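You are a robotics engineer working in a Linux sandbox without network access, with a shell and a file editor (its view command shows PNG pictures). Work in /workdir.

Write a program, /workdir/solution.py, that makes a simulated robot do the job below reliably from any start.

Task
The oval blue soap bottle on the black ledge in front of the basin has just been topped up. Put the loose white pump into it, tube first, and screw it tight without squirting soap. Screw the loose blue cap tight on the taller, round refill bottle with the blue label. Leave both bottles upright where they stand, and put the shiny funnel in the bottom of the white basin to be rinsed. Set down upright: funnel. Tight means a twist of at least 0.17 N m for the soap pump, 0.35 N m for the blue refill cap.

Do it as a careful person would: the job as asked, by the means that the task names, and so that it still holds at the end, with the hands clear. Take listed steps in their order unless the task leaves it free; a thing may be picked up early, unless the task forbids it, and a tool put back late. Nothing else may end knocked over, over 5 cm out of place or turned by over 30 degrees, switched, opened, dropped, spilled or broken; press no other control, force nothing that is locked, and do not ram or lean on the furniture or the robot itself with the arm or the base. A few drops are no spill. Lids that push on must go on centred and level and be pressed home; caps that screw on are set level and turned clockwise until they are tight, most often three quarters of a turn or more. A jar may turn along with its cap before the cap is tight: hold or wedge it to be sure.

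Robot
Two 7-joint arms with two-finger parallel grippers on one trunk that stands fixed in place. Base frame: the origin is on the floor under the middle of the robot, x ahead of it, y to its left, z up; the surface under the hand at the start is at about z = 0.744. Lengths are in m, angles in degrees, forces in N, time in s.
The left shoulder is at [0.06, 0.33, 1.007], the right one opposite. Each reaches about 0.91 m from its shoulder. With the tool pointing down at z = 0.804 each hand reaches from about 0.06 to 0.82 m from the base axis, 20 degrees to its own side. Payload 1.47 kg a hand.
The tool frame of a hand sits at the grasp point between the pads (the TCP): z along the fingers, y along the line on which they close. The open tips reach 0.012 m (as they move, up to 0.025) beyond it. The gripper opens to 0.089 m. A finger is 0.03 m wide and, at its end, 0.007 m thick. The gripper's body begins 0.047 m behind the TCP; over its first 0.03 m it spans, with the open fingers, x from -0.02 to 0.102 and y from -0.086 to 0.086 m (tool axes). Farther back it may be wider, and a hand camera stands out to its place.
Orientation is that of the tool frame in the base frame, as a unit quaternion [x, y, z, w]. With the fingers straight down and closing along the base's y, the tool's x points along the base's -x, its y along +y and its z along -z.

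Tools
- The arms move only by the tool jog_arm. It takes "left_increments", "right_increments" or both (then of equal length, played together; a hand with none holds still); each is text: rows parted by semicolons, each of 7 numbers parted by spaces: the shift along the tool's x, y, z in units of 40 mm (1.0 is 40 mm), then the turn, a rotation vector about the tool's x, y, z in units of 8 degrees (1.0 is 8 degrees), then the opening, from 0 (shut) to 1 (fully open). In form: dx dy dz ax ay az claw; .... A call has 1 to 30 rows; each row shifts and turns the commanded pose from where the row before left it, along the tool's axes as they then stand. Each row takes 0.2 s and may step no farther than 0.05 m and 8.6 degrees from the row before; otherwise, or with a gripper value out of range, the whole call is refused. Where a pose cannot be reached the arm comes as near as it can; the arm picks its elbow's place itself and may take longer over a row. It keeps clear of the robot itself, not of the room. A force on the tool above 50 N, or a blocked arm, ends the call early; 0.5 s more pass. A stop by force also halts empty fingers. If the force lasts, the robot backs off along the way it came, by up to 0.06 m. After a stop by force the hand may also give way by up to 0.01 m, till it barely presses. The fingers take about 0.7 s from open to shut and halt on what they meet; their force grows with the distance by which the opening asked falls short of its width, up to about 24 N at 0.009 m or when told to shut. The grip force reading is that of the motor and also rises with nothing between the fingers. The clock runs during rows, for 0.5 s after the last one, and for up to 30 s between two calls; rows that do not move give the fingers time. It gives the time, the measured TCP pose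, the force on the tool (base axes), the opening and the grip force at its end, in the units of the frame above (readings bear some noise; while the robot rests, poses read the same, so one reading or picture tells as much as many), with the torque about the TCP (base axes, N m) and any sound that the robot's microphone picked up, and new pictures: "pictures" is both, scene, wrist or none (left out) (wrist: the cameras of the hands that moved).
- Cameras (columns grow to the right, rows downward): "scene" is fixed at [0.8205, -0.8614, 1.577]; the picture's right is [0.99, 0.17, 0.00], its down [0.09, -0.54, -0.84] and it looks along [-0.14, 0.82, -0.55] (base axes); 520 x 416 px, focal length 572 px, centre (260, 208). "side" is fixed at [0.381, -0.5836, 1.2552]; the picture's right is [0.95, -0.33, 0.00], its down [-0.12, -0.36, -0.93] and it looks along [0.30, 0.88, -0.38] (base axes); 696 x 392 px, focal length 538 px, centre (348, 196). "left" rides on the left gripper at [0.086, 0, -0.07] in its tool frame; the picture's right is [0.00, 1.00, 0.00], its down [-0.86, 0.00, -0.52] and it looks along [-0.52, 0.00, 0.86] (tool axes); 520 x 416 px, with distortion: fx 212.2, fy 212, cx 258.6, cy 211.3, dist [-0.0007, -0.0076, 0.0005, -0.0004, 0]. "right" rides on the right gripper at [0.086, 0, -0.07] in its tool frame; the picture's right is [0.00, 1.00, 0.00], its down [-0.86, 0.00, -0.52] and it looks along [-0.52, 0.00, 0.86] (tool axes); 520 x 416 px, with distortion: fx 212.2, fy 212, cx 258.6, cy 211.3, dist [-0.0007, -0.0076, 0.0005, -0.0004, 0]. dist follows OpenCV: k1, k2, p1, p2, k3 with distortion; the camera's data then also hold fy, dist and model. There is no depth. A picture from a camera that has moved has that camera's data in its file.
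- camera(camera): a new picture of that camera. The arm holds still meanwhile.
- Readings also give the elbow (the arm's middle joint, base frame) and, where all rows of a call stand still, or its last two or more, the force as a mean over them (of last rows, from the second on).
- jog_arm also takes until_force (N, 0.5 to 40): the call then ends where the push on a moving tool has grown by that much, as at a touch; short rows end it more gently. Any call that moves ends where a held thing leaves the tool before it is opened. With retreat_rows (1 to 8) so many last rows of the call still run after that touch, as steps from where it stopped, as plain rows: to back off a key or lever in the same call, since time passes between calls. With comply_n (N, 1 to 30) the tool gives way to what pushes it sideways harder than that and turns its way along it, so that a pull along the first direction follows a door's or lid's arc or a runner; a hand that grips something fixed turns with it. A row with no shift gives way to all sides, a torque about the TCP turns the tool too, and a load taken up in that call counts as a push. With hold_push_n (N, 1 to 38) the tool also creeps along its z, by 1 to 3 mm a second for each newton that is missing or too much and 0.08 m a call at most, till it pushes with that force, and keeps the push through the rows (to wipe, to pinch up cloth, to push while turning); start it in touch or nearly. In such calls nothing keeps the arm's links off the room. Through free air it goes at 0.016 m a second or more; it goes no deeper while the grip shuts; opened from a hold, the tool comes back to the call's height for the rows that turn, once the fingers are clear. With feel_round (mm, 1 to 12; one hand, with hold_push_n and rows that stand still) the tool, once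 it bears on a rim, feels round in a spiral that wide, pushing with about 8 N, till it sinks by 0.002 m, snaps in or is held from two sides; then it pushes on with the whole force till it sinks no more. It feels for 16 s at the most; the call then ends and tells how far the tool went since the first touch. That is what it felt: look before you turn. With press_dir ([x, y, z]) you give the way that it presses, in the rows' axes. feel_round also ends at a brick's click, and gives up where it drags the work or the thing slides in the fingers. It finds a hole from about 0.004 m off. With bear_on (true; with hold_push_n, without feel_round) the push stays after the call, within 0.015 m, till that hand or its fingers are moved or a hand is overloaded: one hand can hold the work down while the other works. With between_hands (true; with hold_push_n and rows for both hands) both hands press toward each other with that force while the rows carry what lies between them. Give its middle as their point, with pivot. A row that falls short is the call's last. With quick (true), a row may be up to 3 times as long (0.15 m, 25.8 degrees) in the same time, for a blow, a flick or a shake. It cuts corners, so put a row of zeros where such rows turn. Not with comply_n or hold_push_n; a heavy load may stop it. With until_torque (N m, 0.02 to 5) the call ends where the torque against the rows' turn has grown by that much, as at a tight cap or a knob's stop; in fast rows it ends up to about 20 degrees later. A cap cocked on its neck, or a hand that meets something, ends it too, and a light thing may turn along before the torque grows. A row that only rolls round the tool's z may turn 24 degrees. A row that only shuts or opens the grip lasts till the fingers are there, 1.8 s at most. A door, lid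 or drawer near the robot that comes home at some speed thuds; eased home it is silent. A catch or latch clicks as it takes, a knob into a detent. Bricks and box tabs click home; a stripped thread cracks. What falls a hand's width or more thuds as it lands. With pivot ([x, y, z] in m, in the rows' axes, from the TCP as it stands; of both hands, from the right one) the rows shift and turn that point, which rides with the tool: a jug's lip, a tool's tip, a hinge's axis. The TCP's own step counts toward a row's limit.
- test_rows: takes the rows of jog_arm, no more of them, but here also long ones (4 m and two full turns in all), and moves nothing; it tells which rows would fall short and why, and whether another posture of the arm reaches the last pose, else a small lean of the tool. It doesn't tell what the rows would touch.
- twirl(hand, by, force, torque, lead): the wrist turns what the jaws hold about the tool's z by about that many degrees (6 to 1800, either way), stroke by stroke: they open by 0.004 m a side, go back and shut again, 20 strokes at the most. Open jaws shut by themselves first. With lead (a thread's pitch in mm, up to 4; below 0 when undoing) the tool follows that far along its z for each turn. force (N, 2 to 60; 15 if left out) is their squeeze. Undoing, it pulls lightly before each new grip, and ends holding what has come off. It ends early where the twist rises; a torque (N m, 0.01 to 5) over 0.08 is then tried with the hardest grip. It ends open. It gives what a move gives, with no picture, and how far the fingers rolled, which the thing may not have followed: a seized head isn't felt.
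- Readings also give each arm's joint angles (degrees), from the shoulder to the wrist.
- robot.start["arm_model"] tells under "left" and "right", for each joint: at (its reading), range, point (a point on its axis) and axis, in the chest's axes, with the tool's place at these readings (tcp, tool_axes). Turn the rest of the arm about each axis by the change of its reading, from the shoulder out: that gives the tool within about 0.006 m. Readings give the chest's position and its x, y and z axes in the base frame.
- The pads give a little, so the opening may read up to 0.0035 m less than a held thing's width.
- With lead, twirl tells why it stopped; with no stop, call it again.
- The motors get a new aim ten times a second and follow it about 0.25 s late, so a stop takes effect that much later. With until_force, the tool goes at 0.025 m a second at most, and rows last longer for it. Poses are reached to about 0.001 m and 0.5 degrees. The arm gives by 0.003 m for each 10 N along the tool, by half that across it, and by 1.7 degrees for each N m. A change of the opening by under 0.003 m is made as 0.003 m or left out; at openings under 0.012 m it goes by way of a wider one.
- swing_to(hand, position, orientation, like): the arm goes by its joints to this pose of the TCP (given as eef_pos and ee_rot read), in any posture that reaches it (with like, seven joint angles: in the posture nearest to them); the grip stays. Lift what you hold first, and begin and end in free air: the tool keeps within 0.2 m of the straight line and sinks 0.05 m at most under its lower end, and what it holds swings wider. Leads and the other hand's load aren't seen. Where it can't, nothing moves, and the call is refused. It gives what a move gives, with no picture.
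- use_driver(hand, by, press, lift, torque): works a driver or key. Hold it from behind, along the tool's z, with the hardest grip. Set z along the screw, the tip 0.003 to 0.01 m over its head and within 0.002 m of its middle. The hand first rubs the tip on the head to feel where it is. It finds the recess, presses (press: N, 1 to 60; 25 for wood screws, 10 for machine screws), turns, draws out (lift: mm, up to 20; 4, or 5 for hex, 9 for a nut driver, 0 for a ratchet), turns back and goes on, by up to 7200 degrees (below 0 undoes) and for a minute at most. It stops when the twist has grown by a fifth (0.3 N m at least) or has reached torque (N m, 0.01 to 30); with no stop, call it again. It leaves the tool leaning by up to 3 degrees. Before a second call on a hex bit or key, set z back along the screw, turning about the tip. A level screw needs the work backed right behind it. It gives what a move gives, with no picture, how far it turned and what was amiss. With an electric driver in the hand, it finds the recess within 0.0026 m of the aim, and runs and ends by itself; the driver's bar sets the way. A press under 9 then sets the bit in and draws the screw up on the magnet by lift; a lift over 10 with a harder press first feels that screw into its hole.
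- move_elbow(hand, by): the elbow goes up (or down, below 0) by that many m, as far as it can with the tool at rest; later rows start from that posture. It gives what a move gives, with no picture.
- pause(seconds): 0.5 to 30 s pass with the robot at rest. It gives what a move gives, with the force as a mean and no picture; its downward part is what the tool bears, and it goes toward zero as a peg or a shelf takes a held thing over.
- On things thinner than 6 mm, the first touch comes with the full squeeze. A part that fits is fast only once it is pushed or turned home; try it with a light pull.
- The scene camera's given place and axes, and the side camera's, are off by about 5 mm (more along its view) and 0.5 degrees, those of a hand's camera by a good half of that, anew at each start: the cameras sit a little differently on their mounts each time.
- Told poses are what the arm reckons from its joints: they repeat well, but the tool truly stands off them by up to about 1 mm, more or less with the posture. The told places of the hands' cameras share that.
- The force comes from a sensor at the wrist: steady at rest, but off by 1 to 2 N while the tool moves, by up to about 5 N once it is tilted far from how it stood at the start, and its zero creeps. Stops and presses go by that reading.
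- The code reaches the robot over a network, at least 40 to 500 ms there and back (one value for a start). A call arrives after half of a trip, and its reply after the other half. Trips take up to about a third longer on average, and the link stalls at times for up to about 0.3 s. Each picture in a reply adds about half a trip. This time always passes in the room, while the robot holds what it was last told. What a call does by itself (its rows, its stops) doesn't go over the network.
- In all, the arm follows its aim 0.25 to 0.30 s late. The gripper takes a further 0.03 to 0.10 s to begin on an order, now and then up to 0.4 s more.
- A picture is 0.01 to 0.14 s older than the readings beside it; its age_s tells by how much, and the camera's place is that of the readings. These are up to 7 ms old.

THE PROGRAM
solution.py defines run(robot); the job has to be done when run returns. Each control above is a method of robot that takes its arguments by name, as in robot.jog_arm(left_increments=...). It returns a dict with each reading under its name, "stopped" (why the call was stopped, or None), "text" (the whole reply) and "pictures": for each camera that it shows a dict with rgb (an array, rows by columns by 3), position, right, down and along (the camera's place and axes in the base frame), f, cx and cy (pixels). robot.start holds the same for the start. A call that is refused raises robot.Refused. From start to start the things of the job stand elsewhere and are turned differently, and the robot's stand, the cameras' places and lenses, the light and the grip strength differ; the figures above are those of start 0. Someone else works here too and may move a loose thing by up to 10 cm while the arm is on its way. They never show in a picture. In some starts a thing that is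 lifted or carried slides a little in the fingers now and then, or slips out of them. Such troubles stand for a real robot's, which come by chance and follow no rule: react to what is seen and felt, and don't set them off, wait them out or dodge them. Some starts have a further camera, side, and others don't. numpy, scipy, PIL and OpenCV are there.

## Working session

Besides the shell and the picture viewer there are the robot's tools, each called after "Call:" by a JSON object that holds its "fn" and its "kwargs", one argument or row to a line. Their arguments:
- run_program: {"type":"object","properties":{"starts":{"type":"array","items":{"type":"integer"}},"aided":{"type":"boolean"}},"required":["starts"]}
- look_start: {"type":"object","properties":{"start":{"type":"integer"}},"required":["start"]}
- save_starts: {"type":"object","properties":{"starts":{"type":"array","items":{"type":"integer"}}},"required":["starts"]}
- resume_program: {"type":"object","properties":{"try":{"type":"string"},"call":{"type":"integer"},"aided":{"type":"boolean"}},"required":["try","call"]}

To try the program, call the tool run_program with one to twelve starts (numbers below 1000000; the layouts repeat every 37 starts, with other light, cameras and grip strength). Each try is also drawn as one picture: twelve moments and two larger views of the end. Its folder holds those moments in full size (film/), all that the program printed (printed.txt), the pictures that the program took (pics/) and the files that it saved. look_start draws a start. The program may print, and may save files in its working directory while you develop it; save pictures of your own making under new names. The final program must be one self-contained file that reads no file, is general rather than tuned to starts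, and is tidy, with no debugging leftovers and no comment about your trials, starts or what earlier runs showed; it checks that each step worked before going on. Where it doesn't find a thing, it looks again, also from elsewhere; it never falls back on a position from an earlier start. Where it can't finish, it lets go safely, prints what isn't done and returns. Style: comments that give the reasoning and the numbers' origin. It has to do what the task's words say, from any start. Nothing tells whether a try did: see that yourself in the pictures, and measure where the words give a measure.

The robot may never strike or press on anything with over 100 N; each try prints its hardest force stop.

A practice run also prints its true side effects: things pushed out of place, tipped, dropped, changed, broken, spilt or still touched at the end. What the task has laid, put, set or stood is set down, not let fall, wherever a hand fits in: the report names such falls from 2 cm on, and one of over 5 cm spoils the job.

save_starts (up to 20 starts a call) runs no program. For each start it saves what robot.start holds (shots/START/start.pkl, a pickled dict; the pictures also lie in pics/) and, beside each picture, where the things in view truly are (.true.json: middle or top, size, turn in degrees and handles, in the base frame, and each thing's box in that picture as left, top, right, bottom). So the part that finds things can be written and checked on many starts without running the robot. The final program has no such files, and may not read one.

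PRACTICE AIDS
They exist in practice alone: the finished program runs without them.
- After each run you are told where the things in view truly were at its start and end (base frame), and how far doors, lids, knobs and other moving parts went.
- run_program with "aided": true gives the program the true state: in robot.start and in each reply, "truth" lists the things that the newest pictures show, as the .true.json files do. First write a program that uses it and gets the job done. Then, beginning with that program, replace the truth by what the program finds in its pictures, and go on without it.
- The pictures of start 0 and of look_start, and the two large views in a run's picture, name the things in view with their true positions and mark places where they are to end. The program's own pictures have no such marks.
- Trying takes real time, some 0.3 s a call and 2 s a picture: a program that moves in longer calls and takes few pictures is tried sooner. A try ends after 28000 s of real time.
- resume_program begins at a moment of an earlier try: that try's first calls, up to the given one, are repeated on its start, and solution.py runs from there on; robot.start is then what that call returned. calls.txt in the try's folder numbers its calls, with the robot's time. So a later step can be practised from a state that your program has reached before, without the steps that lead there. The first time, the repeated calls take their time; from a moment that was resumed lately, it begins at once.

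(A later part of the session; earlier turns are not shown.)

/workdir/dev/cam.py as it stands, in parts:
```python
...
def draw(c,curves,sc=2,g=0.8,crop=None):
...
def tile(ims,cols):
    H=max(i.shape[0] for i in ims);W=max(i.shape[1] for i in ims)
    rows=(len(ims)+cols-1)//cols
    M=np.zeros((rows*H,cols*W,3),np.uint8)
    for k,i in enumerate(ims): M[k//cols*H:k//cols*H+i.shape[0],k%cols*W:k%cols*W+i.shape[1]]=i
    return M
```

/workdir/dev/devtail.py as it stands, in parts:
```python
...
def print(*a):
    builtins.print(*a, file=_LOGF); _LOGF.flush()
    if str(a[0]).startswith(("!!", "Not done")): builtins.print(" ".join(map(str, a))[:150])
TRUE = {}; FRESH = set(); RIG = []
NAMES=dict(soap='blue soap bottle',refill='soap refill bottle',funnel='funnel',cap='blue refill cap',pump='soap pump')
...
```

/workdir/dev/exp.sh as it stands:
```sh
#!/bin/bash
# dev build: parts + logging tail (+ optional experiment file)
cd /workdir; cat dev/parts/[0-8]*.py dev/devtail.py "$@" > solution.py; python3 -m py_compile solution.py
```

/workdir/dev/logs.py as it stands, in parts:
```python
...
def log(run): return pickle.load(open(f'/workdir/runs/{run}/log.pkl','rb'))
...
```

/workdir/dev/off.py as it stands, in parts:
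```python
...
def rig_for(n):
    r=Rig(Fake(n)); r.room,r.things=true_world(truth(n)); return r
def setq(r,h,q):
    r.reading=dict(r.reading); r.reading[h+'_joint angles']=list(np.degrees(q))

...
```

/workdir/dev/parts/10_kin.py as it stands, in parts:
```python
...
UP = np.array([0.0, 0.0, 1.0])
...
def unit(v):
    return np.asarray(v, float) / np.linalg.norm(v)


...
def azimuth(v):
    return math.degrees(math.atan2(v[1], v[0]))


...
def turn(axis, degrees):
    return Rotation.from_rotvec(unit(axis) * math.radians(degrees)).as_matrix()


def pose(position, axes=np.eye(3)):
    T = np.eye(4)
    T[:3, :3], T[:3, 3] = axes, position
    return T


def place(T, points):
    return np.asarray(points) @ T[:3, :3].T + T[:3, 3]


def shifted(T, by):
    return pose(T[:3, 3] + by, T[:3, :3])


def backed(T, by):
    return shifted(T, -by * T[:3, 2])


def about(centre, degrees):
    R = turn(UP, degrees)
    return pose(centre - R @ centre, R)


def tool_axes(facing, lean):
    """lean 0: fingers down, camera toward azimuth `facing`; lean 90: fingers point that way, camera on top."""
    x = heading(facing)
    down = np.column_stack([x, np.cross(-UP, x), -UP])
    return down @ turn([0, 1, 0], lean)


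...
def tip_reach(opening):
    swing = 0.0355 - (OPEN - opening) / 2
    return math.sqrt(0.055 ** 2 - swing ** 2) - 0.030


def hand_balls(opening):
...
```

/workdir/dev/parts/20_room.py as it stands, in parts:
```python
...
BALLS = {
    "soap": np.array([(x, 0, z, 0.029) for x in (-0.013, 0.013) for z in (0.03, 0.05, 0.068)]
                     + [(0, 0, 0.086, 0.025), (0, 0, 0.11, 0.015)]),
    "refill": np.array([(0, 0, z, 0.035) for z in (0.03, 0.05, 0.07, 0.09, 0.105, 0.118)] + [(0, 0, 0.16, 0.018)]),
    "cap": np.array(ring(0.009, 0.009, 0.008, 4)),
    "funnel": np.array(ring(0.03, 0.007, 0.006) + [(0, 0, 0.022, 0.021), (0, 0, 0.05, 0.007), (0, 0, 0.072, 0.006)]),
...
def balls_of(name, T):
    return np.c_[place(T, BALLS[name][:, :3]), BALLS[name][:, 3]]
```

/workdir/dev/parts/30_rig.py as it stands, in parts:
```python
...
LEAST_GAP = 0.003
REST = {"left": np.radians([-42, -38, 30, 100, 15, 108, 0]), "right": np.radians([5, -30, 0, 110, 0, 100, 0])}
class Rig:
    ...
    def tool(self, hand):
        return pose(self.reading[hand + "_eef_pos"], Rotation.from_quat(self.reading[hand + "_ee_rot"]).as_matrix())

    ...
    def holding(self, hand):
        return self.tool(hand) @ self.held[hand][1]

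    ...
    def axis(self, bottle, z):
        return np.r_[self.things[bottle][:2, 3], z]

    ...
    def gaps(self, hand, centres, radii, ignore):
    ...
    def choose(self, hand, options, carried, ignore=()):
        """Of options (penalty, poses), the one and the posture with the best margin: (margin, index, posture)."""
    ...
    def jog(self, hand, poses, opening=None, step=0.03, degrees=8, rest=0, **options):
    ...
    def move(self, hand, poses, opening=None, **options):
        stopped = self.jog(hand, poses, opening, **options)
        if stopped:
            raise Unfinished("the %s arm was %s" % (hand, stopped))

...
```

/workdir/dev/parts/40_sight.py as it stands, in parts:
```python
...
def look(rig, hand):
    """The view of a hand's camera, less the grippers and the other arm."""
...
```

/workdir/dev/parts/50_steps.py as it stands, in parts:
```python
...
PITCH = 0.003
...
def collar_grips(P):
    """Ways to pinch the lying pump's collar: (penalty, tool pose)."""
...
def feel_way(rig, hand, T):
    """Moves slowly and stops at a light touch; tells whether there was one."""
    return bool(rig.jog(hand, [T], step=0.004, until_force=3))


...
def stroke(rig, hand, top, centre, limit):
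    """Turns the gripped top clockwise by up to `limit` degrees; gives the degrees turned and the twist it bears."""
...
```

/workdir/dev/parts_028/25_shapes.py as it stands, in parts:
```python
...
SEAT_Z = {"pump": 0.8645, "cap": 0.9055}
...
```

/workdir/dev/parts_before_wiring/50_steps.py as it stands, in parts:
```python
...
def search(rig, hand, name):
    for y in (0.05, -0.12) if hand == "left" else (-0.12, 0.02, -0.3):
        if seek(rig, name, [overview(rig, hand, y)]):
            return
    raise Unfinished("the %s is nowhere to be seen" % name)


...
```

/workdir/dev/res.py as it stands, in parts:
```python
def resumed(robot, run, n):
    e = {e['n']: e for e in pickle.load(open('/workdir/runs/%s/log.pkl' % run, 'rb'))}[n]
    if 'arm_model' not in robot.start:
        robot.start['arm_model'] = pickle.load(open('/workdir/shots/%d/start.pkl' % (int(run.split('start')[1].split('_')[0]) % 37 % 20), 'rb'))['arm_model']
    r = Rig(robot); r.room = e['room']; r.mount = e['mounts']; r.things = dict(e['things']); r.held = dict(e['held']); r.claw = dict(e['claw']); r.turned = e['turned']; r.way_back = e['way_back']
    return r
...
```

Call:
{"fn": "run_program", "kwargs": {
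  "starts": [124,125,126,127,128,129],
  "aided": true
}}

```text
start 124: the program ran to its end; ended at 526 s after 273 calls; force stops 0; side effects: none; picture: runs/043_start124/film.png
truly, at the start (base frame, m): blue soap bottle middle [0.666, 0.157, 0.805], turned -96.0 degrees; soap refill bottle middle [0.682, -0.067, 0.83], turned -173.0 degrees; funnel middle [0.672, 0.362, 0.783], turned -73.0 degrees; basin top [0.916, 0.17, 0.78], turned -90.0 degrees; soap pump head middle [0.654, 0.039, 0.755], slid to -0.0 (shut 0.0, open 0.011); blue refill cap middle [0.65, 0.24, 0.753], turned -90.0 degrees; soap pump middle [0.688, 0.115, 0.758], turned -19.0 degrees
truly, at the end (base frame, m): blue soap bottle middle [0.666, 0.157, 0.805], turned -96.0 degrees; soap refill bottle middle [0.682, -0.067, 0.83], turned -172.0 degrees; funnel middle [0.878, 0.095, 0.821], turned -129.0 degrees; basin top [0.916, 0.17, 0.78], turned -90.0 degrees
truly, parts that move: soap pump head slides from 0 (shut) to 11 (open) mm: -0 at the start, -0 to -0 on the way, -0 at the end; spare pump head slides from 0 (shut) to 11 (open) mm: -0 at the start, -0 to -0 on the way, -0 at the end; tap knob turns from 0 (shut) to 90 (open) degrees: 0 at the start, 0 to 0 on the way, 0 at the end
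!! SLIP pump from 0.109
!! #40 close_soap the pump slipped out of the fingers
!! #55 close_soap the right arm finds no free way
!! #56 close_soap the right arm finds no free way
!! #57 close_soap the right arm finds no free way
!! #58 close_soap the right arm finds no free way
Not done: screwing the pump into the soap bottle, since the right arm finds no free way.
!! SLIP cap from 0.032
!! #85 close_refill the cap slipped out of the fingers
!! SLIP funnel from 0.119
!! #223 rinse_funnel the funnel slipped out of the fingers

start 125: the program ran to its end; ended at 1629 s after 809 calls; force stops 0; side effects: refill/cap tipped; picture: runs/043_start125/film.png
truly, at the start (base frame, m): blue soap bottle middle [0.516, 0.257, 0.805], turned -96.0 degrees; soap refill bottle middle [0.546, 0.03, 0.83], turned 161.0 degrees; funnel middle [0.504, 0.449, 0.783], turned -36.0 degrees; basin top [0.766, 0.27, 0.78], turned -90.0 degrees; blue refill cap middle [0.5, 0.34, 0.753], turned -90.0 degrees; soap pump head middle [0.504, 0.14, 0.755], slid to -0.0 (shut 0.0, open 0.011); soap pump middle [0.538, 0.215, 0.758], turned -19.0 degrees; spare pump head middle [0.522, -0.351, 0.895], slid to -0.0 (shut 0.0, open 0.011); spare pump middle [0.53, -0.35, 0.813], turned -82.0 degrees; clear spare bottle middle [0.53, -0.35, 0.805], turned -82.0 degrees
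truly, at the end (base frame, m): blue soap bottle middle [0.516, 0.257, 0.805], turned -96.0 degrees; soap refill bottle middle [0.545, 0.032, 0.83], turned 165.0 degrees; funnel middle [0.735, 0.343, 0.821], turned -140.0 degrees; basin top [0.766, 0.27, 0.78], turned -90.0 degrees; spare pump head middle [0.522, -0.351, 0.895], slid to -0.0 (shut 0.0, open 0.011); spare pump middle [0.53, -0.35, 0.813], turned -82.0 degrees; soap pump head middle [0.519, 0.249, 0.895], slid to -0.0 (shut 0.0, open 0.011); soap pump middle [0.516, 0.257, 0.813], turned 18.0 degrees; clear spare bottle middle [0.53, -0.35, 0.805], turned -82.0 degrees; blue refill cap middle [0.545, 0.033, 0.925], turned 33.0 degrees
truly, parts that move: soap pump head slides from 0 (shut) to 11 (open) mm: -0 at the start, -0 to -0 on the way, -0 at the end; spare pump head slides from 0 (shut) to 11 (open) mm: -0 at the start, -0 to -0 on the way, -0 at the end; tap knob turns from 0 (shut) to 90 (open) degrees: 0 at the start, 0 to 0 on the way, 0 at the end
!! SLIP pump from 0.140
!! #45 close_soap the pump slipped out of the fingers
!! SLIP cap from 0.049
!! #154 close_refill the cap slipped out of the fingers
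!! #324 close_refill the cap does not go over the neck
!! #463 close_refill the cap does not go over the neck
!! #611 close_refill the cap does not go over the neck
!! #741 close_refill the cap does not go over the neck
Not done: capping the refill bottle, since the cap does not go over the neck.
!! SLIP funnel from 0.059
!! #756 rinse_funnel the funnel slipped out of the fingers

start 126: the program ran to its end; ended at 657 s after 365 calls; force stops 0; side effects: refill/cap tipped; refill/cap on the floor; funnel on the floor; funnel was dropped, not set down; picture: runs/043_start126/film.png
truly, at the start (base frame, m): blue soap bottle middle [0.566, 0.207, 0.805], turned -96.0 degrees; soap refill bottle middle [0.595, 0.01, 0.83], turned -146.0 degrees; funnel middle [0.619, 0.44, 0.783], turned -136.0 degrees; basin top [0.816, 0.22, 0.78], turned -90.0 degrees; blue refill cap middle [0.55, 0.29, 0.753], turned -90.0 degrees; soap pump middle [0.588, 0.165, 0.758], turned -19.0 degrees; soap pump head middle [0.554, 0.089, 0.755], slid to -0.0 (shut 0.0, open 0.011); spare pump head middle [0.571, -0.401, 0.895], slid to -0.0 (shut 0.0, open 0.011)
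truly, at the end (base frame, m): blue soap bottle middle [0.566, 0.207, 0.805], turned -96.0 degrees; soap refill bottle middle [0.595, 0.01, 0.83], turned -146.0 degrees; funnel middle [0.114, 0.384, 0.039], turned -142.0 degrees; basin top [0.816, 0.22, 0.78], turned -90.0 degrees; spare pump head middle [0.571, -0.401, 0.895], slid to -0.0 (shut 0.0, open 0.011); spare pump middle [0.58, -0.4, 0.813], turned -82.0 degrees
truly, parts that move: soap pump head slides from 0 (shut) to 11 (open) mm: -0 at the start, -0 to -0 on the way, -0 at the end; spare pump head slides from 0 (shut) to 11 (open) mm: -0 at the start, -0 to -0 on the way, -0 at the end; tap knob turns from 0 (shut) to 90 (open) degrees: 0 at the start, 0 to 0 on the way, 0 at the end
!! SLIP pump from 0.129
!! #37 close_soap the pump slipped out of the fingers
!! #52 close_soap the right arm finds no free way
!! #53 close_soap the right arm finds no free way
!! #54 close_soap the right arm finds no free way
!! #55 close_soap the right arm finds no free way
Not done: screwing the pump into the soap bottle, since the right arm finds no free way.
!! SLIP cap from 0.049
!! #76 close_refill the cap slipped out of the fingers
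!! #116 close_refill the cap is nowhere to be seen
!! #148 close_refill the cap is nowhere to be seen
!! #180 close_refill the cap is nowhere to be seen
!! #212 close_refill the cap is nowhere to be seen
Not done: capping the refill bottle, since the cap is nowhere to be seen.
!! SLIP funnel from 0.159
!! #226 rinse_funnel the funnel slipped out of the fingers
!! #266 rinse_funnel the funnel is nowhere to be seen
!! #298 rinse_funnel the funnel is nowhere to be seen
!! #330 rinse_funnel the funnel is nowhere to be seen
!! #362 rinse_funnel the funnel is nowhere to be seen
Not done: putting the funnel into the basin, since the funnel is nowhere to be seen.

start 127: the program ran to its end; ended at 633 s after 326 calls; force stops 0; side effects: none; picture: runs/043_start127/film.png
truly, at the start (base frame, m): blue soap bottle middle [0.516, 0.207, 0.805], turned -96.0 degrees; soap refill bottle middle [0.522, -0.037, 0.83], turned -40.0 degrees; funnel middle [0.591, 0.458, 0.783], turned -33.0 degrees; basin top [0.766, 0.22, 0.78], turned -90.0 degrees; blue refill cap middle [0.5, 0.29, 0.753], turned -90.0 degrees; soap pump head middle [0.504, 0.089, 0.755], slid to -0.0 (shut 0.0, open 0.011); soap pump middle [0.538, 0.165, 0.758], turned -19.0 degrees; spare pump head middle [0.521, -0.401, 0.895], slid to -0.0 (shut 0.0, open 0.011)
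truly, at the end (base frame, m): blue soap bottle middle [0.518, 0.208, 0.805], turned -96.0 degrees; soap refill bottle middle [0.522, -0.036, 0.83], turned -38.0 degrees; funnel middle [0.736, 0.288, 0.82], turned -114.0 degrees; basin top [0.766, 0.22, 0.78], turned -90.0 degrees; spare pump head middle [0.521, -0.401, 0.895], slid to -0.0 (shut 0.0, open 0.011); soap pump head middle [0.514, 0.216, 0.895], slid to -0.0 (shut 0.0, open 0.011); spare pump middle [0.53, -0.4, 0.813], turned -82.0 degrees; blue refill cap middle [0.522, -0.036, 0.91], turned -112.0 degrees; soap pump middle [0.518, 0.208, 0.813], turned -156.0 degrees; clear spare bottle middle [0.53, -0.4, 0.805], turned -82.0 degrees
truly, parts that move: soap pump head slides from 0 (shut) to 11 (open) mm: -0 at the start, -0 to -0 on the way, -0 at the end; spare pump head slides from 0 (shut) to 11 (open) mm: -0 at the start, -0 to -0 on the way, -0 at the end; tap knob turns from 0 (shut) to 90 (open) degrees: 0 at the start, 0 to 0 on the way, 0 at the end
!! SLIP pump from 0.089
!! #41 close_soap the pump slipped out of the fingers
!! SLIP cap from 0.009
!! #158 close_refill the left arm was slip
!! SLIP funnel from 0.048
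!! #259 rinse_funnel the funnel slipped out of the fingers

start 128: the program ran to its end; ended at 720 s after 445 calls; force stops 0; side effects: funnel tipped; funnel was dropped, not set down; funnel was let fall 11 cm into its place; picture: runs/043_start128/film.png
truly, at the start (base frame, m): blue soap bottle middle [0.516, 0.207, 0.805], turned -96.0 degrees; soap refill bottle middle [0.519, -0.032, 0.83], turned -3.0 degrees; funnel middle [0.548, 0.378, 0.783], turned 158.0 degrees; basin top [0.766, 0.22, 0.78], turned -90.0 degrees; soap pump head middle [0.504, 0.089, 0.755], slid to -0.0 (shut 0.0, open 0.011); soap pump middle [0.538, 0.165, 0.758], turned -19.0 degrees; spare pump head middle [0.521, -0.401, 0.895], slid to -0.0 (shut 0.0, open 0.011); blue refill cap middle [0.5, 0.29, 0.753], turned -90.0 degrees; spare pump middle [0.53, -0.4, 0.813], turned -82.0 degrees
truly, at the end (base frame, m): blue soap bottle middle [0.517, 0.209, 0.805], turned -96.0 degrees; soap refill bottle middle [0.519, -0.031, 0.83], turned -3.0 degrees; funnel middle [0.539, 0.299, 0.759], turned 166.0 degrees; basin top [0.766, 0.22, 0.78], turned -90.0 degrees; spare pump head middle [0.521, -0.401, 0.895], slid to -0.0 (shut 0.0, open 0.011); soap pump head middle [0.512, 0.216, 0.895], slid to -0.0 (shut 0.0, open 0.011); spare pump middle [0.53, -0.4, 0.813], turned -82.0 degrees; blue refill cap middle [0.519, -0.031, 0.91], turned 157.0 degrees; soap pump middle [0.517, 0.209, 0.813], turned -148.0 degrees; clear spare bottle middle [0.53, -0.4, 0.805], turned -82.0 degrees
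truly, parts that move: soap pump head slides from 0 (shut) to 11 (open) mm: -0 at the start, -0 to -0 on the way, -0 at the end; spare pump head slides from 0 (shut) to 11 (open) mm: -0 at the start, -0 to -0 on the way, -0 at the end; tap knob turns from 0 (shut) to 90 (open) degrees: 0 at the start, 0 to 0 on the way, 0 at the end
!! SLIP pump from 0.059
!! #42 close_soap the pump slipped out of the fingers
!! SLIP cap from 0.048
!! #164 close_refill the cap slipped out of the fingers
!! SLIP funnel from 0.099
!! #263 rinse_funnel the funnel slipped out of the fingers
!! #327 rinse_funnel the funnel could not be gripped
!! #364 rinse_funnel the funnel could not be gripped
!! #401 rinse_funnel the funnel could not be gripped
!! #438 rinse_funnel the funnel could not be gripped
Not done: putting the funnel into the basin, since the funnel could not be gripped.

start 129: the program ran to its end; ended at 459 s after 272 calls; force stops 0; side effects: none; picture: runs/043_start129/film.png
truly, at the start (base frame, m): blue soap bottle middle [0.516, 0.207, 0.805], turned -96.0 degrees; soap refill bottle middle [0.512, -0.014, 0.83], turned 72.0 degrees; funnel middle [0.499, 0.448, 0.783], turned 45.0 degrees; basin top [0.766, 0.22, 0.78], turned -90.0 degrees; soap pump head middle [0.504, 0.089, 0.755], slid to -0.0 (shut 0.0, open 0.011); soap pump middle [0.538, 0.165, 0.758], turned -19.0 degrees; blue refill cap middle [0.5, 0.29, 0.753], turned -90.0 degrees; spare pump head middle [0.521, -0.401, 0.895], slid to -0.0 (shut 0.0, open 0.011); spare pump middle [0.53, -0.4, 0.813], turned -82.0 degrees
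truly, at the end (base frame, m): blue soap bottle middle [0.516, 0.207, 0.805], turned -96.0 degrees; soap refill bottle middle [0.512, -0.014, 0.83], turned 74.0 degrees; funnel middle [0.737, 0.287, 0.82], turned -107.0 degrees; basin top [0.766, 0.22, 0.78], turned -90.0 degrees; spare pump head middle [0.521, -0.401, 0.895], slid to -0.0 (shut 0.0, open 0.011); spare pump middle [0.53, -0.4, 0.813], turned -82.0 degrees; blue refill cap middle [0.512, -0.014, 0.91], turned -115.0 degrees; clear spare bottle middle [0.53, -0.4, 0.805], turned -82.0 degrees
truly, parts that move: soap pump head slides from 0 (shut) to 11 (open) mm: -0 at the start, -0 to -0 on the way, -0 at the end; spare pump head slides from 0 (shut) to 11 (open) mm: -0 at the start, -0 to -0 on the way, -0 at the end; tap knob turns from 0 (shut) to 90 (open) degrees: 0 at the start, 0 to 0 on the way, 0 at the end
!! SLIP pump from 0.100
!! #42 close_soap the pump slipped out of the fingers
!! #64 close_soap the right arm finds no free way
!! #65 close_soap the right arm finds no free way
!! #66 close_soap the right arm finds no free way
!! #67 close_soap the right arm finds no free way
Not done: screwing the pump into the soap bottle, since the right arm finds no free way.
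!! SLIP cap from 0.010
!! #88 close_refill the left arm was slip
!! #109 close_refill the cap is not where it was
!! SLIP funnel from 0.079
!! #217 rinse_funnel the funnel slipped out of the fingers
```

```bash
cd /workdir; for s in 124 125 126 127 128 129; do echo == $s; grep -E "find (pump|cap|funnel)|SLIP" runs/043_start$s/log.txt | sed -E 's/( [0-9.-]+\/[0-9]+){3,}/ .../' | cut -c1-150 | head -12; done; cat dev/logs.py dev/live.py
```

```text
== 124
   find funnel ... [0.6679 0.3684 0.744 ] az 0 tilt 0.0  ERR [-2.2  0.2 -0. ] tilt 0 
   find pump ... [0.6719 0.07   0.7585] az 161 tilt 90.0  ERR [-1.   0.1  0.5] tilt 90 
   find cap ... [0.6485 0.2406 0.744 ] az 0 tilt 0.0  ERR [-1.5  0.6 -0. ] tilt 0 
!! SLIP pump from 0.109
   find pump ... [0.6575 0.0971 0.7585] az -103 tilt 90.0  ERR [-1.1  0.7  0.5] tilt 90 
!! SLIP cap from 0.032
   find cap ... [0.647  0.2377 0.744 ] az 0 tilt 0.0  ERR [-1.   0.7 -0. ] tilt 0 
!! SLIP funnel from 0.119
   find funnel ... [0.6466 0.387  0.744 ] az 0 tilt 0.0  ERR [-0.8  0.5 -0. ] tilt 0 
== 125
   find funnel ... [0.4988 0.4559 0.744 ] az -0 tilt 0.0  ERR [ 0.1  3.  -0. ] tilt 0 
   find pump ... [0.5217 0.1714 0.7585] az 161 tilt 90.0  ERR [-1.1  1.4  0.5] tilt 90 
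   find cap ... [0.4993 0.3419 0.744 ] az -0 tilt 0.0  ERR [-0.7  1.9 -0. ] tilt 0 
!! SLIP pump from 0.140
   find pump ... [0.5116 0.18   0.7585] az -63 tilt 90.0  ERR [-1.2  1.8  0.5] tilt 90 
!! SLIP cap from 0.049
   find cap ... [0.4797 0.3258 0.744 ] az -0 tilt 0.0  ERR [ 0.7  3.8 -0. ] tilt 180 
!! SLIP funnel from 0.059
   find funnel ... [0.5071 0.4655 0.744 ] az -0 tilt 0.0  ERR [ 0.4  3.6 -0. ] tilt 0 
== 126
   find funnel ... [0.6231 0.4425 0.744 ] az -0 tilt 0.0  ERR [-0.6 -2.   0. ] tilt 0 
   find pump ... [0.572  0.1179 0.7585] az 160 tilt 90.0  ERR [-0.8 -2.1  0.5] tilt 90 
   find cap ... [0.5495 0.2895 0.744 ] az -0 tilt 0.0  ERR [-0.5 -0.5  0. ] tilt 0 
!! SLIP pump from 0.129
   find pump ... [0.6325 0.0398 0.7585] az -150 tilt 90.0  ERR [-0.3 -3.   0.5] tilt 90 
!! SLIP cap from 0.049
   find cap ...    
   find cap ...    
   find cap ...    
   find cap ...    
   find cap ...    
   find cap ...    
== 127
   find funnel ... [0.586  0.4642 0.744 ] az -0 tilt 0.0  ERR [0.5 2.6 0. ] tilt 0 
   find pump ... [0.5222 0.1209 0.7585] az 160 tilt 90.0  ERR [-0.7  0.9  0.5] tilt 90 
   find cap ... [0.4995 0.292  0.744 ] az -0 tilt 0.0  ERR [-0.5  2.   0. ] tilt 0 
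!! SLIP pump from 0.089
   find pump ... [0.5282 0.1281 0.7585] az 168 tilt 90.0  ERR [-1.3  0.6  0.5] tilt 90 
!! SLIP cap from 0.009
!! SLIP funnel from 0.048
   find funnel ... [0.6072 0.4478 0.744 ] az -0 tilt 0.0  ERR [1.  2.6 0. ] tilt 0 
== 128
   find funnel ... [0.554  0.3778 0.744 ] az -0 tilt 0.0  ERR [-0.   2.3 -0. ] tilt 0 
   find pump ... [0.5223 0.1209 0.7585] az 161 tilt 90.0  ERR [-0.5  0.9  0.5] tilt 90 
   find cap ... [0.4993 0.2918 0.744 ] az -0 tilt 0.0  ERR [-0.7  1.8 -0. ] tilt 0 
!! SLIP pump from 0.059
   find pump ... [0.5221 0.1315 0.7585] az 153 tilt 90.0  ERR [-1.1  0.7  0.5] tilt 90 
!! SLIP cap from 0.048
   find cap ... [0.4909 0.2865 0.744 ] az -0 tilt 0.0  ERR [-1.1  0.5 -0. ] tilt 0 
!! SLIP funnel from 0.099
   find funnel ... [0.756  0.2181 0.78  ] az -0 tilt 0.0  ERR [210.7 -79.3  60. ] tilt 113 
== 129
   find funnel ... [0.496  0.4442 0.744 ] az -0 tilt 0.0  ERR [1.5 0.8 0. ] tilt 0 
   find pump ... [0.523  0.1192 0.7585] az 160 tilt 90.0  ERR [ 0.1 -0.8  0.5] tilt 90 
   find cap ... [0.5005 0.2906 0.744 ] az -0 tilt 0.0  ERR [0.5 0.6 0. ] tilt 0 
!! SLIP pump from 0.100
   find pump ... [0.5712 0.115  0.7585] az 166 tilt 90.0  ERR [0.6 0.1 0.5] tilt 90 
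!! SLIP cap from 0.010
   find cap ... [0.5004 0.2921 0.744 ] az -0 tilt 0.0  ERR [0.4 1.1 0. ] tilt 0 
!! SLIP funnel from 0.079
   find funnel ... [0.4961 0.4411 0.744 ] az -0 tilt 0.0  ERR [0.9 1.4 0. ] tilt 0 
import pickle,numpy as np,cv2,sys
sys.path.insert(0,'/workdir/dev')
import cam
def log(run): return pickle.load(open(f'/workdir/runs/{run}/log.pkl','rb'))
def show(run,ns,out='/tmp/m.png',cols=4,sc=0.8,g=0.8,crop=None):
    L={e['n']:e for e in log(run)}; ims=[]
    for n in ns:
        im=cam.draw(L[n]['pic'],[],sc,g,crop).copy(); cv2.putText(im,'%s #%d %s'%(run,n,L[n]['cam']),(3,12),0,0.4,(0,255,255),1); ims.append(im)
    cv2.imwrite(out,cam.tile(ims,cols))
if __name__=='__main__':
    show(sys.argv[1],list(map(int,sys.argv[2:])))
# helpers for logs of runs that used real sight
exec(open('/workdir/dev/vis.py').read())
class Replay:
    class Refused(Exception): pass
    def __init__(s,run): s.start=pickle.load(open('/workdir/shots/%d/start.pkl'%(int(run.split('start')[1].split('_')[0])%37%20),'rb'))
_L={}
def entries(run):
    if run not in _L: _L.clear(); _L[run]={e['n']:e for e in log(run)}
    return _L[run]
def rig_at(run,n):
    e=entries(run)[n]; r=Rig(Replay(run)); r.reading=e['read']; r.room=e['room']; r.mount=e['mounts']; r.things=dict(e['things']); r.held=dict(e['held']); r.claw=dict(e['claw']); r.picture=lambda c:e['pic']; return r
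def look_at(run,n): return look(rig_at(run,n),entries(run)[n]['cam'])
def next_things(run,n):
    L=entries(run); k=[m for m in L if m>n]; return L[min(k)] if k else L[n]
```

```bash
cd /workdir && grep -n "snap" runs/043_start124/log.txt | sed -n 8,12p | cut -c1-40; grep -n "snap" runs/043_start126/log.txt | sed -n 8,12p| cut -c1-40;  grep -n "snap" runs/043_start129/log.txt | sed -n 8,14p| cut -c1-40; grep -E "find funnel|confirm funnel" runs/043_start128/log.txt | sed -n 4,9p | cut -c1-170; grep -B3 "find funnel" runs/043_start128/log.txt | grep snap | cut -c1-30;  grep -A14 "cap slipped" runs/043_start125/log.txt | grep snap; grep -A3 -B3 "confirm cap" runs/043_start125/log.txt | grep -E "snap|confirm" | head -12 | cut -c1-120
```

```text
50:#37 snap right 
66:#41 snap scene 
76:#49 snap left 
81:#54 snap right 
86:#56 snap scene 
47:#34 snap right 
63:#38 snap scene 
72:#45 snap left 
78:#51 snap right 
83:#53 snap scene 
52:#39 snap right 
68:#43 snap scene 
82:#55 snap left 
90:#63 snap right 
95:#65 snap scene 
100:#66 snap scene 
105:#67 snap scene 
   find funnel 0.36/168 0.36/168 0.30/128 0.31/127 0.36/168 0.36/168 0.26/159 0.31/86 [0.756  0.2181 0.78  ] az -0 tilt 0.0  ERR [210.7 -79.3  60. ] tilt 113 
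   confirm funnel 0.50/106 [0.7614 0.2181 0.78  ] az -0 tilt 0.0 d [ 5.4 -0.1  0. ] ERR [216.1 -79.3  60. ] tilt 113 
   confirm funnel 0.41/96 [0.7622 0.2188 0.78  ] az -0 tilt 0.0 d [0.8 0.8 0. ] ERR [216.9 -78.6  60. ] tilt 113 
   confirm funnel 0.52/105 [0.7615 0.2186 0.78  ] az -0 tilt 0.0 d [-0.7 -0.3  0. ] ERR [216.2 -78.9  60. ] tilt 113 
   confirm funnel 0.43/100 [0.7624 0.2185 0.78  ] az -0 tilt 0.0 d [ 0.8 -0.1  0. ] ERR [217.1 -78.9  60. ] tilt 113 
   confirm funnel 0.52/105 [0.7618 0.2187 0.78  ] az -0 tilt 0.0 d [-0.5  0.2  0. ] ERR [216.5 -78.7  60. ] tilt 113 
#32 snap right 
#288 snap right 
#155 snap scene 
#149 snap left 
   confirm cap 0.63/58 [0.4991 0.3401 0.744 ] az -0 tilt 0.0 d [-0.1 -1.8  0. ] ERR [-0.9  0.1 -0. ] tilt 0 
#151 snap left 
   confirm cap 0.61/81 [0.4994 0.3403 0.744 ] az -0 tilt 0.0 d [0.2 0.1 0. ] ERR [-0.6  0.3 -0. ] tilt 0 
#194 snap left 
   confirm cap 0.52/56 [0.479  0.3224 0.744 ] az -0 tilt 0.0 d [-0.7 -3.4  0. ] ERR [-0.   0.4 -0. ] tilt 180 
#196 snap left 
   confirm cap 0.57/77 [0.479  0.3231 0.744 ] az -0 tilt 0.0 d [0.1 0.7 0. ] ERR [ 0.   1.1 -0. ] tilt 180 
```

```bash
cd /workdir && python3 - <<'EOF'
import sys; sys.path.insert(0,'dev')
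import logs,cam,cv2
ims=[]
for run,n in (('043_start124',54),('043_start126',51),('043_start129',63),('043_start128',288),('043_start125',194),('043_start125',149)):
    L={e['n']:e for e in logs.log(run)}
    im=cam.draw(L[n]['pic'],[],0.9,0.7,None).copy(); cv2.putText(im,'%s #%d'%(run,n),(3,12),0,0.4,(0,255,255),1); ims.append(im)
cv2.imwrite('/tmp/m.png',cam.tile(ims,3))
EOF
```

```text
(no output)
```

View /tmp/m.png

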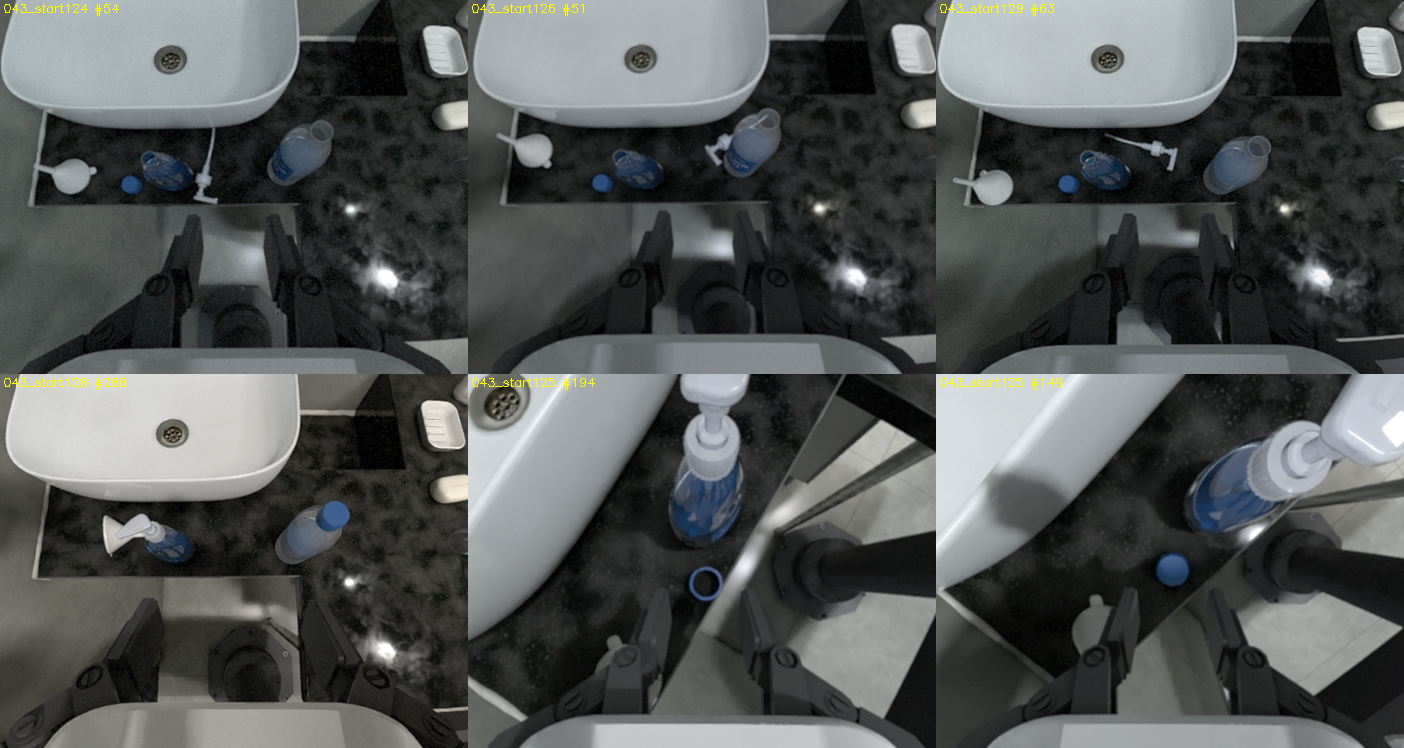

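```bash
cd /workdir && cat > /tmp/s7.py <<'EOF'
exec(open('/workdir/dev/off.py').read())
def grips2(P,rolls,leans,offs):
    x = unit(P[:3, 2] * [1, 1, 0])
    grips = []
    for roll in rolls:
        for lean in leans:
            R = turn(x, roll) @ tool_axes(azimuth(x), lean)
            corners = np.array([(a, b, 0) for a in (-0.015, 0.015) for b in (-0.025, 0.025)]) @ R.T
            depth = min(0.011, (0.0138 + corners[:, 2].min()) / -R[2, 2])
            if depth > 0.003:
              for o in offs:
                grips.append((1.2 * (0.011 - depth), pose(P[:3, 3] + o * x + (depth - tip_reach(0.032)) * R[:, 2], R)))
    return grips
def ok(r,hand,gr):
    options = [(p, [before, G, before]) for p, G in gr for before in (backed(G, 0.06), shifted(backed(G, 0.03), 0.05 * UP))]
    return r.choose(hand,options,hand_balls(0.037),['pump'])[0]>=LEAST_GAP
def handfree(r,hand,gr):
    b=hand_balls(0.037)
    return max(r.gaps(hand,np.array([place(T,b[:,:3]) for T in (G,backed(G,.03))]),b[:,3],['pump']).min() for p,G in gr)>=LEAST_GAP
rng=np.random.default_rng(1); res=[]
R0=(0, 10, -10, 15, -15, 20, -20, 25, -25); L0=(0,-5,5,-10,10)
for n in (85,86,88,89,113,114,116,117):
    r=rig_for(n); setq(r,'left',REST['left']); setq(r,'right',REST['right']); P0=r.things['pump']; k=0
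    while k<6:
        P=shifted(about(P0[:3,3],rng.normal(0,40))@P0,[*rng.normal(0,.02,2),0])
        b=balls_of('pump',P); d=min((cdist(b[:,:3],balls_of(o,T)[:,:3])-b[:,3:]-BALLS[o][:,3]).min() for o,T in r.things.items() if o!='pump')
        if d<0 or place(np.linalg.inv(r.room),P[:3,3])[0]<-.29: continue
        k+=1; r.things['pump']=P
        a=ok(r,'right',collar_grips(P))
        res.append((a, a or ok(r,'left',collar_grips(P)), a or handfree(r,'right',collar_grips(P)), a or handfree(r,'right',grips2(P,R0,(-30,-20,0,20,30),(.005,-.005)))))
print(np.mean(res,0))
EOF
time python3 /tmp/s7.py
```

```text
[0.667 0.667 0.667 0.75 ]
real	0m4.973s
user	0m5.067s
sys	0m0.040s
```

```bash
cd /workdir && python3 - <<'EOF'
import glob,re,numpy as np
rows=[];sl={}
for d in sorted(glob.glob('runs/03[45]*')+glob.glob('runs/04[12]*')):
    L=open(d+'/log.txt').read().split('\n'); last=None; big=[]
    for l in L:
        m=re.search(r'check_held (\w+) .*tilt ([\d.]+) d \[(.*?)\](?:.*tilt (\d+))?',l)
        if m:
            dd=np.linalg.norm(np.array(m[3].split(),float))
            if dd>4: big.append('%s%.0f'%(m[1][0],dd))
            if m[1]=='cap': last=(float(m[2]),int(m[4] or -1))
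        if l.startswith('== stroke left cap') and last: rows.append(last); last=None
    sl[d[5:]]=big
print(sorted(rows)[-14:], len(rows))
print({k:v for k,v in sl.items() if v}, len(sl))
EOF
```

```text
[(0.9, 0), (0.9, 0), (0.9, 0), (0.9, 1), (1.0, 0), (1.0, 0), (1.0, 0), (1.0, 1), (1.1, 0), (1.1, 0), (1.1, 0), (1.3, 0), (1.9, 0), (1.9, 1)] 43
{'034_start53': ['p10', 'p7'], '035_start78': ['f9'], '035_start80': ['p5'], '041_start87': ['c5', 'f6'], '042_start114': ['p5', 'f5'], '042_start123': ['c9', 'f10']} 44
```

```bash
cd /workdir && cat dev/res.py; grep -n -A26 "== seat left cap" runs/042_start118/log.txt | cut -c1-150 | head -40; grep -n "camera" runs/042_start118/calls.txt | tail -14 | cut -c1-60
```

```text
def resumed(robot, run, n):
    e = {e['n']: e for e in pickle.load(open('/workdir/runs/%s/log.pkl' % run, 'rb'))}[n]
    if 'arm_model' not in robot.start:
        robot.start['arm_model'] = pickle.load(open('/workdir/shots/%d/start.pkl' % (int(run.split('start')[1].split('_')[0]) % 37 % 20), 'rb'))['arm_model']
    r = Rig(robot); r.room = e['room']; r.mount = e['mounts']; r.things = dict(e['things']); r.held = dict(e['held']); r.claw = dict(e['claw']); r.turned = e['turned']; r.way_back = e['way_back']
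    return r
def run(robot):
    note_truth(robot.start)
    try: experiment(robot)
    finally: print('cpu', time.process_time()); pickle.dump(LOG, open("log.pkl", "wb"))
185:== seat left cap cpu 28
186-#138 snap left 
187-#139 snap right 
188-   check_held cap 0.56/144 [ 0.5069 -0.0328  0.9266] az 44 tilt 1.7 d [0.9 0.6 0.5] ERR [-0.1  1.2  0.6] tilt 0 
189-#140 256.9 jog_arm left {'until_force': 3} [0.5039, -0.0337, 0.9505] q [-73, -75, 79, 101, 68, 80, 18]  F [-0.4, -0.1, -0.1] M [0.04, -0.07, -0.02
190-#141 snap left 
191-#142 snap right 
192-   check_held cap 0.52/152 [ 0.5067 -0.0328  0.921 ] az 44 tilt 1.8 d [-0.1  0.   0.3] ERR [-0.3  1.2  0. ] tilt 2 
193-#143 258.1 jog_arm left {'until_force': 3} [0.5029, -0.0351, 0.9495] q [-72, -76, 78, 102, 67, 80, 19]  F [0.4, 0.0, 0.1] M [0.02, 0.06, -0.02] w 
194-#144 260.1 jog_arm left {'until_force': 3} [0.5027, -0.0352, 0.9459] q [-72, -76, 79, 102, 68, 79, 19]  F [-0.2, 0.0, 0.3] M [0.02, -0.02, -0.03] 
195-#145 266.9 jog_arm left {'hold_push_n': 8, 'feel_round': 4} [0.5036, -0.0327, 0.9352] q [-71, -76, 80, 104, 68, 77, 18]  F [0.0, -0.9, 0.4] M [0.1
196-#146 snap left 
197-#147 snap right 
198-   check_held cap 0.63/175 [ 0.5069 -0.0316  0.9052] az 44 tilt 0.5 d [-0.2 -0.  -0.6] ERR [-0.1  0.4  0.2] tilt 0 
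199-== stroke left cap cpu 29
200-#148 273.1 jog_arm left {'until_torque': 0.12} [0.5076, -0.0285, 0.9341] q [-89, -50, 97, 99, 70, 86, -109]  F [0.3, -0.5, -3.1] M [-0.1, 0.01, 0.
201-#149 278.7 jog_arm left {'until_torque': 0.12} [0.5101, -0.0317, 0.9335] q [-111, -54, 114, 68, 53, 104, -163]  F [-0.2, -2.5, -3.9] M [-0.43, 0.0
202-stroke 189.87531211116092 189.87531211116092 0.11
203-#150 280.6 jog_arm left  [0.5102, -0.0318, 0.9335] q [-111, -53, 114, 68, 53, 104, -164]  F [0.0, 0.0, -0.1] M [0.01, 0.01, 0.03] w 0.0432 0.2  
204-#151 281.6 jog_arm left  [0.5105, -0.0307, 0.9652] q [-114, -52, 114, 62, 52, 109, -161]  F [-0.1, 0.5, -0.1] M [-0.07, -0.02, 0.05] w 0.0435 0.1 
205-== regrip left cap cpu 29
206-#152 284.4 swing_to left  [0.5202, -0.0162, 0.9759] q [-111, -51, 110, 67, 54, 106, -122] dq 0 F [0.0, 0.3, -0.4] M [-0.04, 0.03, 0.03] w 0.0432 0
207-#153 288.6 swing_to left  [0.5074, -0.0314, 0.9597] q [-87, -53, 96, 88, 53, 87, 48] dq 0 F [0.0, 0.2, 0.4] M [-0.02, 0.0, 0.0] w 0.0432 0.1  
208-#154 289.4 jog_arm left  [0.5063, -0.0318, 0.9599] q [-87, -53, 96, 88, 53, 87, 48]  F [0.0, 0.3, -0.5] M [-0.04, 0.0, 0.0] w 0.0435 0.0  
209-#155 snap left 
210-#156 snap right 
211-   check_top cap 0.68/244 [ 0.5065 -0.032   0.9033] az -146 tilt 0.0 d [-0.3  0.4 -0.2] ERR [-0.5  1.   0.3] tilt 0 
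138:138 255.6 s camera
139:139 255.8 s camera
141:141 257.0 s camera
142:142 257.2 s camera
146:146 266.9 s camera
147:147 267.1 s camera
155:155 289.5 s camera
156:156 289.7 s camera
166:166 315.2 s camera
167:167 315.4 s camera
187:187 348.2 s camera
189:189 350.8 s camera
197:197 368.9 s camera
200:200 371.5 s camera
```

```bash
cd /workdir && cat > /tmp/e1.py <<'EOF'

def experiment(robot):
    rig = resumed(robot, '042_start118', 142); hand = 'left'
    centre = rig.axis('refill', SEAT_Z['cap'])
    T0 = rig.tool(hand)
    for deg in (6, 11):
        c = rig.holding(hand)[:3, 3]; R = turn(T0[:3, 1], deg)
        T = pose(c - R @ c, R) @ T0
        rig.move(hand, [T])
        rig.jog(hand, [shifted(T, -0.02 * UP)], step=0.0015, until_force=3)
        rig.jog(hand, [], rest=2, hold_push_n=8, feel_round=4, press_dir=[float(v) for v in -T[2, :3]])
        print('!! deg', deg, 'height', rig.holding(hand)[2, 3] - SEAT_Z['cap'])
        look(rig, 'right'); print('!!', TRUE[NAMES['cap']]['centre'], TRUE[NAMES['cap']]['tilt'])
        S = rig.tool(hand); c = rig.holding(hand)[:3, 3]
        t, tw = stroke(rig, hand, 'cap', c, 150); print('!! stroke', t, tw)
        look(rig, 'right'); print('!!', TRUE[NAMES['cap']]['centre'], TRUE[NAMES['cap']]['tilt'])
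        E = rig.tool(hand)
        rig.jog(hand, [shifted(about(c, a) @ E, PITCH * a / 360 * UP) for a in np.linspace(0, t + 10, 20)])
        print('!! lift', feel_way(rig, hand, shifted(rig.tool(hand), 0.015 * UP)))
        look(rig, 'right'); print('!!', TRUE[NAMES['cap']]['centre'], TRUE[NAMES['cap']]['tilt'])
        rig.jog(hand, [T0], until_force=6)
EOF
dev/exp.sh dev/res.py /tmp/e1.py
```

```text
(no output)
```

Call:
{"fn": "resume_program", "kwargs": {
  "try": "042_start118",
  "call": 142,
  "aided": true
}}

```text
start 118: the program ran to its end; ended at 318 s after 24 calls; force stops 0; side effects: refill is still touched; refill/cap is still touched; picture: runs/044_start118/film.png
truly, at the start (base frame, m): blue soap bottle middle [0.516, 0.207, 0.805], turned -96.0 degrees; soap refill bottle middle [0.507, -0.034, 0.83], turned -54.0 degrees; funnel middle [0.507, 0.43, 0.783], turned 43.0 degrees; basin top [0.766, 0.22, 0.78], turned -90.0 degrees; blue refill cap middle [0.5, 0.29, 0.753], turned -90.0 degrees; soap pump head middle [0.504, 0.089, 0.755], slid to -0.0 (shut 0.0, open 0.011); soap pump middle [0.538, 0.165, 0.758], turned -19.0 degrees; spare pump head middle [0.521, -0.401, 0.895], slid to -0.0 (shut 0.0, open 0.011)
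truly, at the end (base frame, m): blue soap bottle middle [0.518, 0.206, 0.805], turned -97.0 degrees; soap refill bottle middle [0.508, -0.033, 0.831], turned -55.0 degrees; funnel middle [0.507, 0.43, 0.783], turned 43.0 degrees; basin top [0.766, 0.22, 0.78], turned -90.0 degrees; blue refill cap middle [0.507, -0.034, 0.93], turned -47.0 degrees; soap pump middle [0.518, 0.206, 0.813], turned -153.0 degrees; soap pump head middle [0.513, 0.214, 0.895], slid to -0.0 (shut 0.0, open 0.011)
truly, parts that move: soap pump head slides from 0 (shut) to 11 (open) mm: -0 at the start, -0 to -0 on the way, -0 at the end; spare pump head slides from 0 (shut) to 11 (open) mm: -0 at the start, -0 to -0 on the way, -0 at the end; tap knob turns from 0 (shut) to 90 (open) degrees: 0 at the start, 0 to 0 on the way, 0 at the end
!! deg 6 height -0.00044623947116806395
!! [0.507, -0.033, 0.914] 0
!! stroke 150.38461473884317 0.0
!! [0.508, -0.032, 0.913] 1
!! lift False
!! [0.51, -0.032, 0.931] 1
!! deg 11 height -0.00019986273554584155
!! [0.508, -0.033, 0.914] 0
!! stroke 150.07371430411348 0.12671803608800072
!! [0.511, -0.031, 0.913] 2
!! lift False
!! [0.51, -0.03, 0.929] 1
```

```bash
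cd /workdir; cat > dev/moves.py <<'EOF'
import glob,re,sys,numpy as np
n=0
for d in sorted(glob.glob('/workdir/runs/0*')):
    k=int(d.split('/')[-1][:3])
    if k<27 or k in (29,30,31,32,33,36,37,38,39,40,43,44): continue
    try: t=open(d+'/log.txt').read()
    except: continue
    b=re.findall(r'find_basin basin .*\[([\d. ]+)\]',t)
    if not b: continue
    n+=1; B=np.array(b[-1].split(),float)
    f=[np.array(m.split(),float)[:2]-B for m in re.findall(r'find funnel .*?\[([\d. -]+)\] az',t)]
    if len(f)>1: print(d[-12:],f[0].round(3),'->',f[1].round(3),'%.3f'%np.linalg.norm(f[1]-f[0]))
print(n)
EOF
python3 dev/moves.py
```

```text
s/027_start5 [-0.186  0.19 ] -> [-0.23   0.109] 0.092
/028_start38 [-0.225  0.208] -> [-0.26   0.148] 0.070
/028_start45 [-0.215  0.156] -> [-0.163  0.189] 0.062
/035_start76 [-0.271  0.192] -> [-0.199  0.15 ] 0.083
/035_start79 [-0.186  0.187] -> [-0.245  0.22 ] 0.068
/035_start81 [-0.265  0.207] -> [-0.238  0.126] 0.085
/035_start82 [-0.217  0.158] -> [-0.173  0.214] 0.072
/041_start91 [-0.212  0.157] -> [-0.194  0.224] 0.069
042_start119 [-0.216  0.157] -> [-0.185  0.097] 0.067
042_start121 [-0.229  0.204] -> [-0.243  0.11 ] 0.095
60
```

```bash
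cd /workdir && cat > dev/scores.py <<'EOF'
import glob,re,sys,collections,numpy as np
S=collections.defaultdict(list)
for d in sorted(sum([glob.glob(p) for p in sys.argv[1:]],[])):
    ctx=''; k=0
    for l in open(d+'/log.txt'):
        if l.startswith('=='): ctx=l.split()[1]; k=0
        m=re.match(r'\s+(confirm|refine|check_held|check_top|find|calibrate|find_basin) (\w+) ((?:[-\d.]+/\d+ ?)+)',l)
        if m:
            v=[x.split('/') for x in m[3].split()]
            s,n=max(v,key=lambda x:(float(x[0])-.2)*int(x[1])) if m[1]=='find' else v[-1]
            S[(m[1],m[2],ctx if m[1] in('confirm','refine') else '')].append((float(s),int(n),d[5:]))
for k,v in sorted(S.items()):
    a=np.array([x[0] for x in v if x[1]>=25]); print(k,len(v),'unseen',len(v)-len(a),'low',np.sort(a)[:5],'med',np.median(a))
EOF
python3 dev/scores.py 'runs/028*' 'runs/03[45]*' 'runs/04[12]*' | cut -c1-160; python3 -m pyflakes --version; python3 -m pycodestyle --version
```

```text
('calibrate', 'left', '') 55 unseen 0 low [0.67 0.68 0.68 0.68 0.69] med 0.72
('calibrate', 'right', '') 55 unseen 0 low [0.65 0.66 0.66 0.66 0.67] med 0.72
('check_held', 'cap', '') 172 unseen 0 low [0.41 0.42 0.46 0.47 0.48] med 0.56
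('check_held', 'funnel', '') 54 unseen 1 low [0.29 0.35 0.38 0.4  0.41] med 0.53
('check_held', 'pump', '') 410 unseen 0 low [0.4  0.42 0.43 0.43 0.45] med 0.56
('check_top', 'cap', '') 138 unseen 0 low [0.57 0.58 0.58 0.59 0.6 ] med 0.655
('check_top', 'pump', '') 178 unseen 0 low [0.41 0.41 0.41 0.42 0.42] med 0.48
('confirm', 'cap', 'take') 110 unseen 0 low [0.61 0.61 0.62 0.62 0.62] med 0.69
('confirm', 'funnel', 'take') 177 unseen 0 low [0.08 0.09 0.1  0.1  0.11] med 0.66
('confirm', 'pump', 'take') 110 unseen 0 low [0.67 0.67 0.67 0.68 0.68] med 0.72
('confirm', 'refill', 'hold') 55 unseen 0 low [0.35 0.36 0.37 0.37 0.38] med 0.42
('confirm', 'soap', 'hold') 56 unseen 0 low [0.35 0.35 0.36 0.36 0.36] med 0.4
('confirm', 'soap', 'thread_tube') 222 unseen 8 low [0.28 0.28 0.31 0.37 0.4 ] med 0.48
('find', 'cap', '') 55 unseen 0 low [0.68 0.68 0.68 0.68 0.68] med 0.7
('find', 'funnel', '') 64 unseen 0 low [0.56 0.59 0.61 0.62 0.62] med 0.69
('find', 'pump', '') 55 unseen 0 low [0.63 0.66 0.67 0.67 0.67] med 0.7
('find', 'refill', '') 55 unseen 0 low [0.5  0.51 0.53 0.53 0.53] med 0.57
('find', 'soap', '') 55 unseen 0 low [0.41 0.43 0.43 0.44 0.44] med 0.47
('find_basin', 'basin', '') 111 unseen 0 low [0.53 0.55 0.55 0.56 0.56] med 0.69
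python3.13: No module named pyflakes
python3.13: No module named pycodestyle
```

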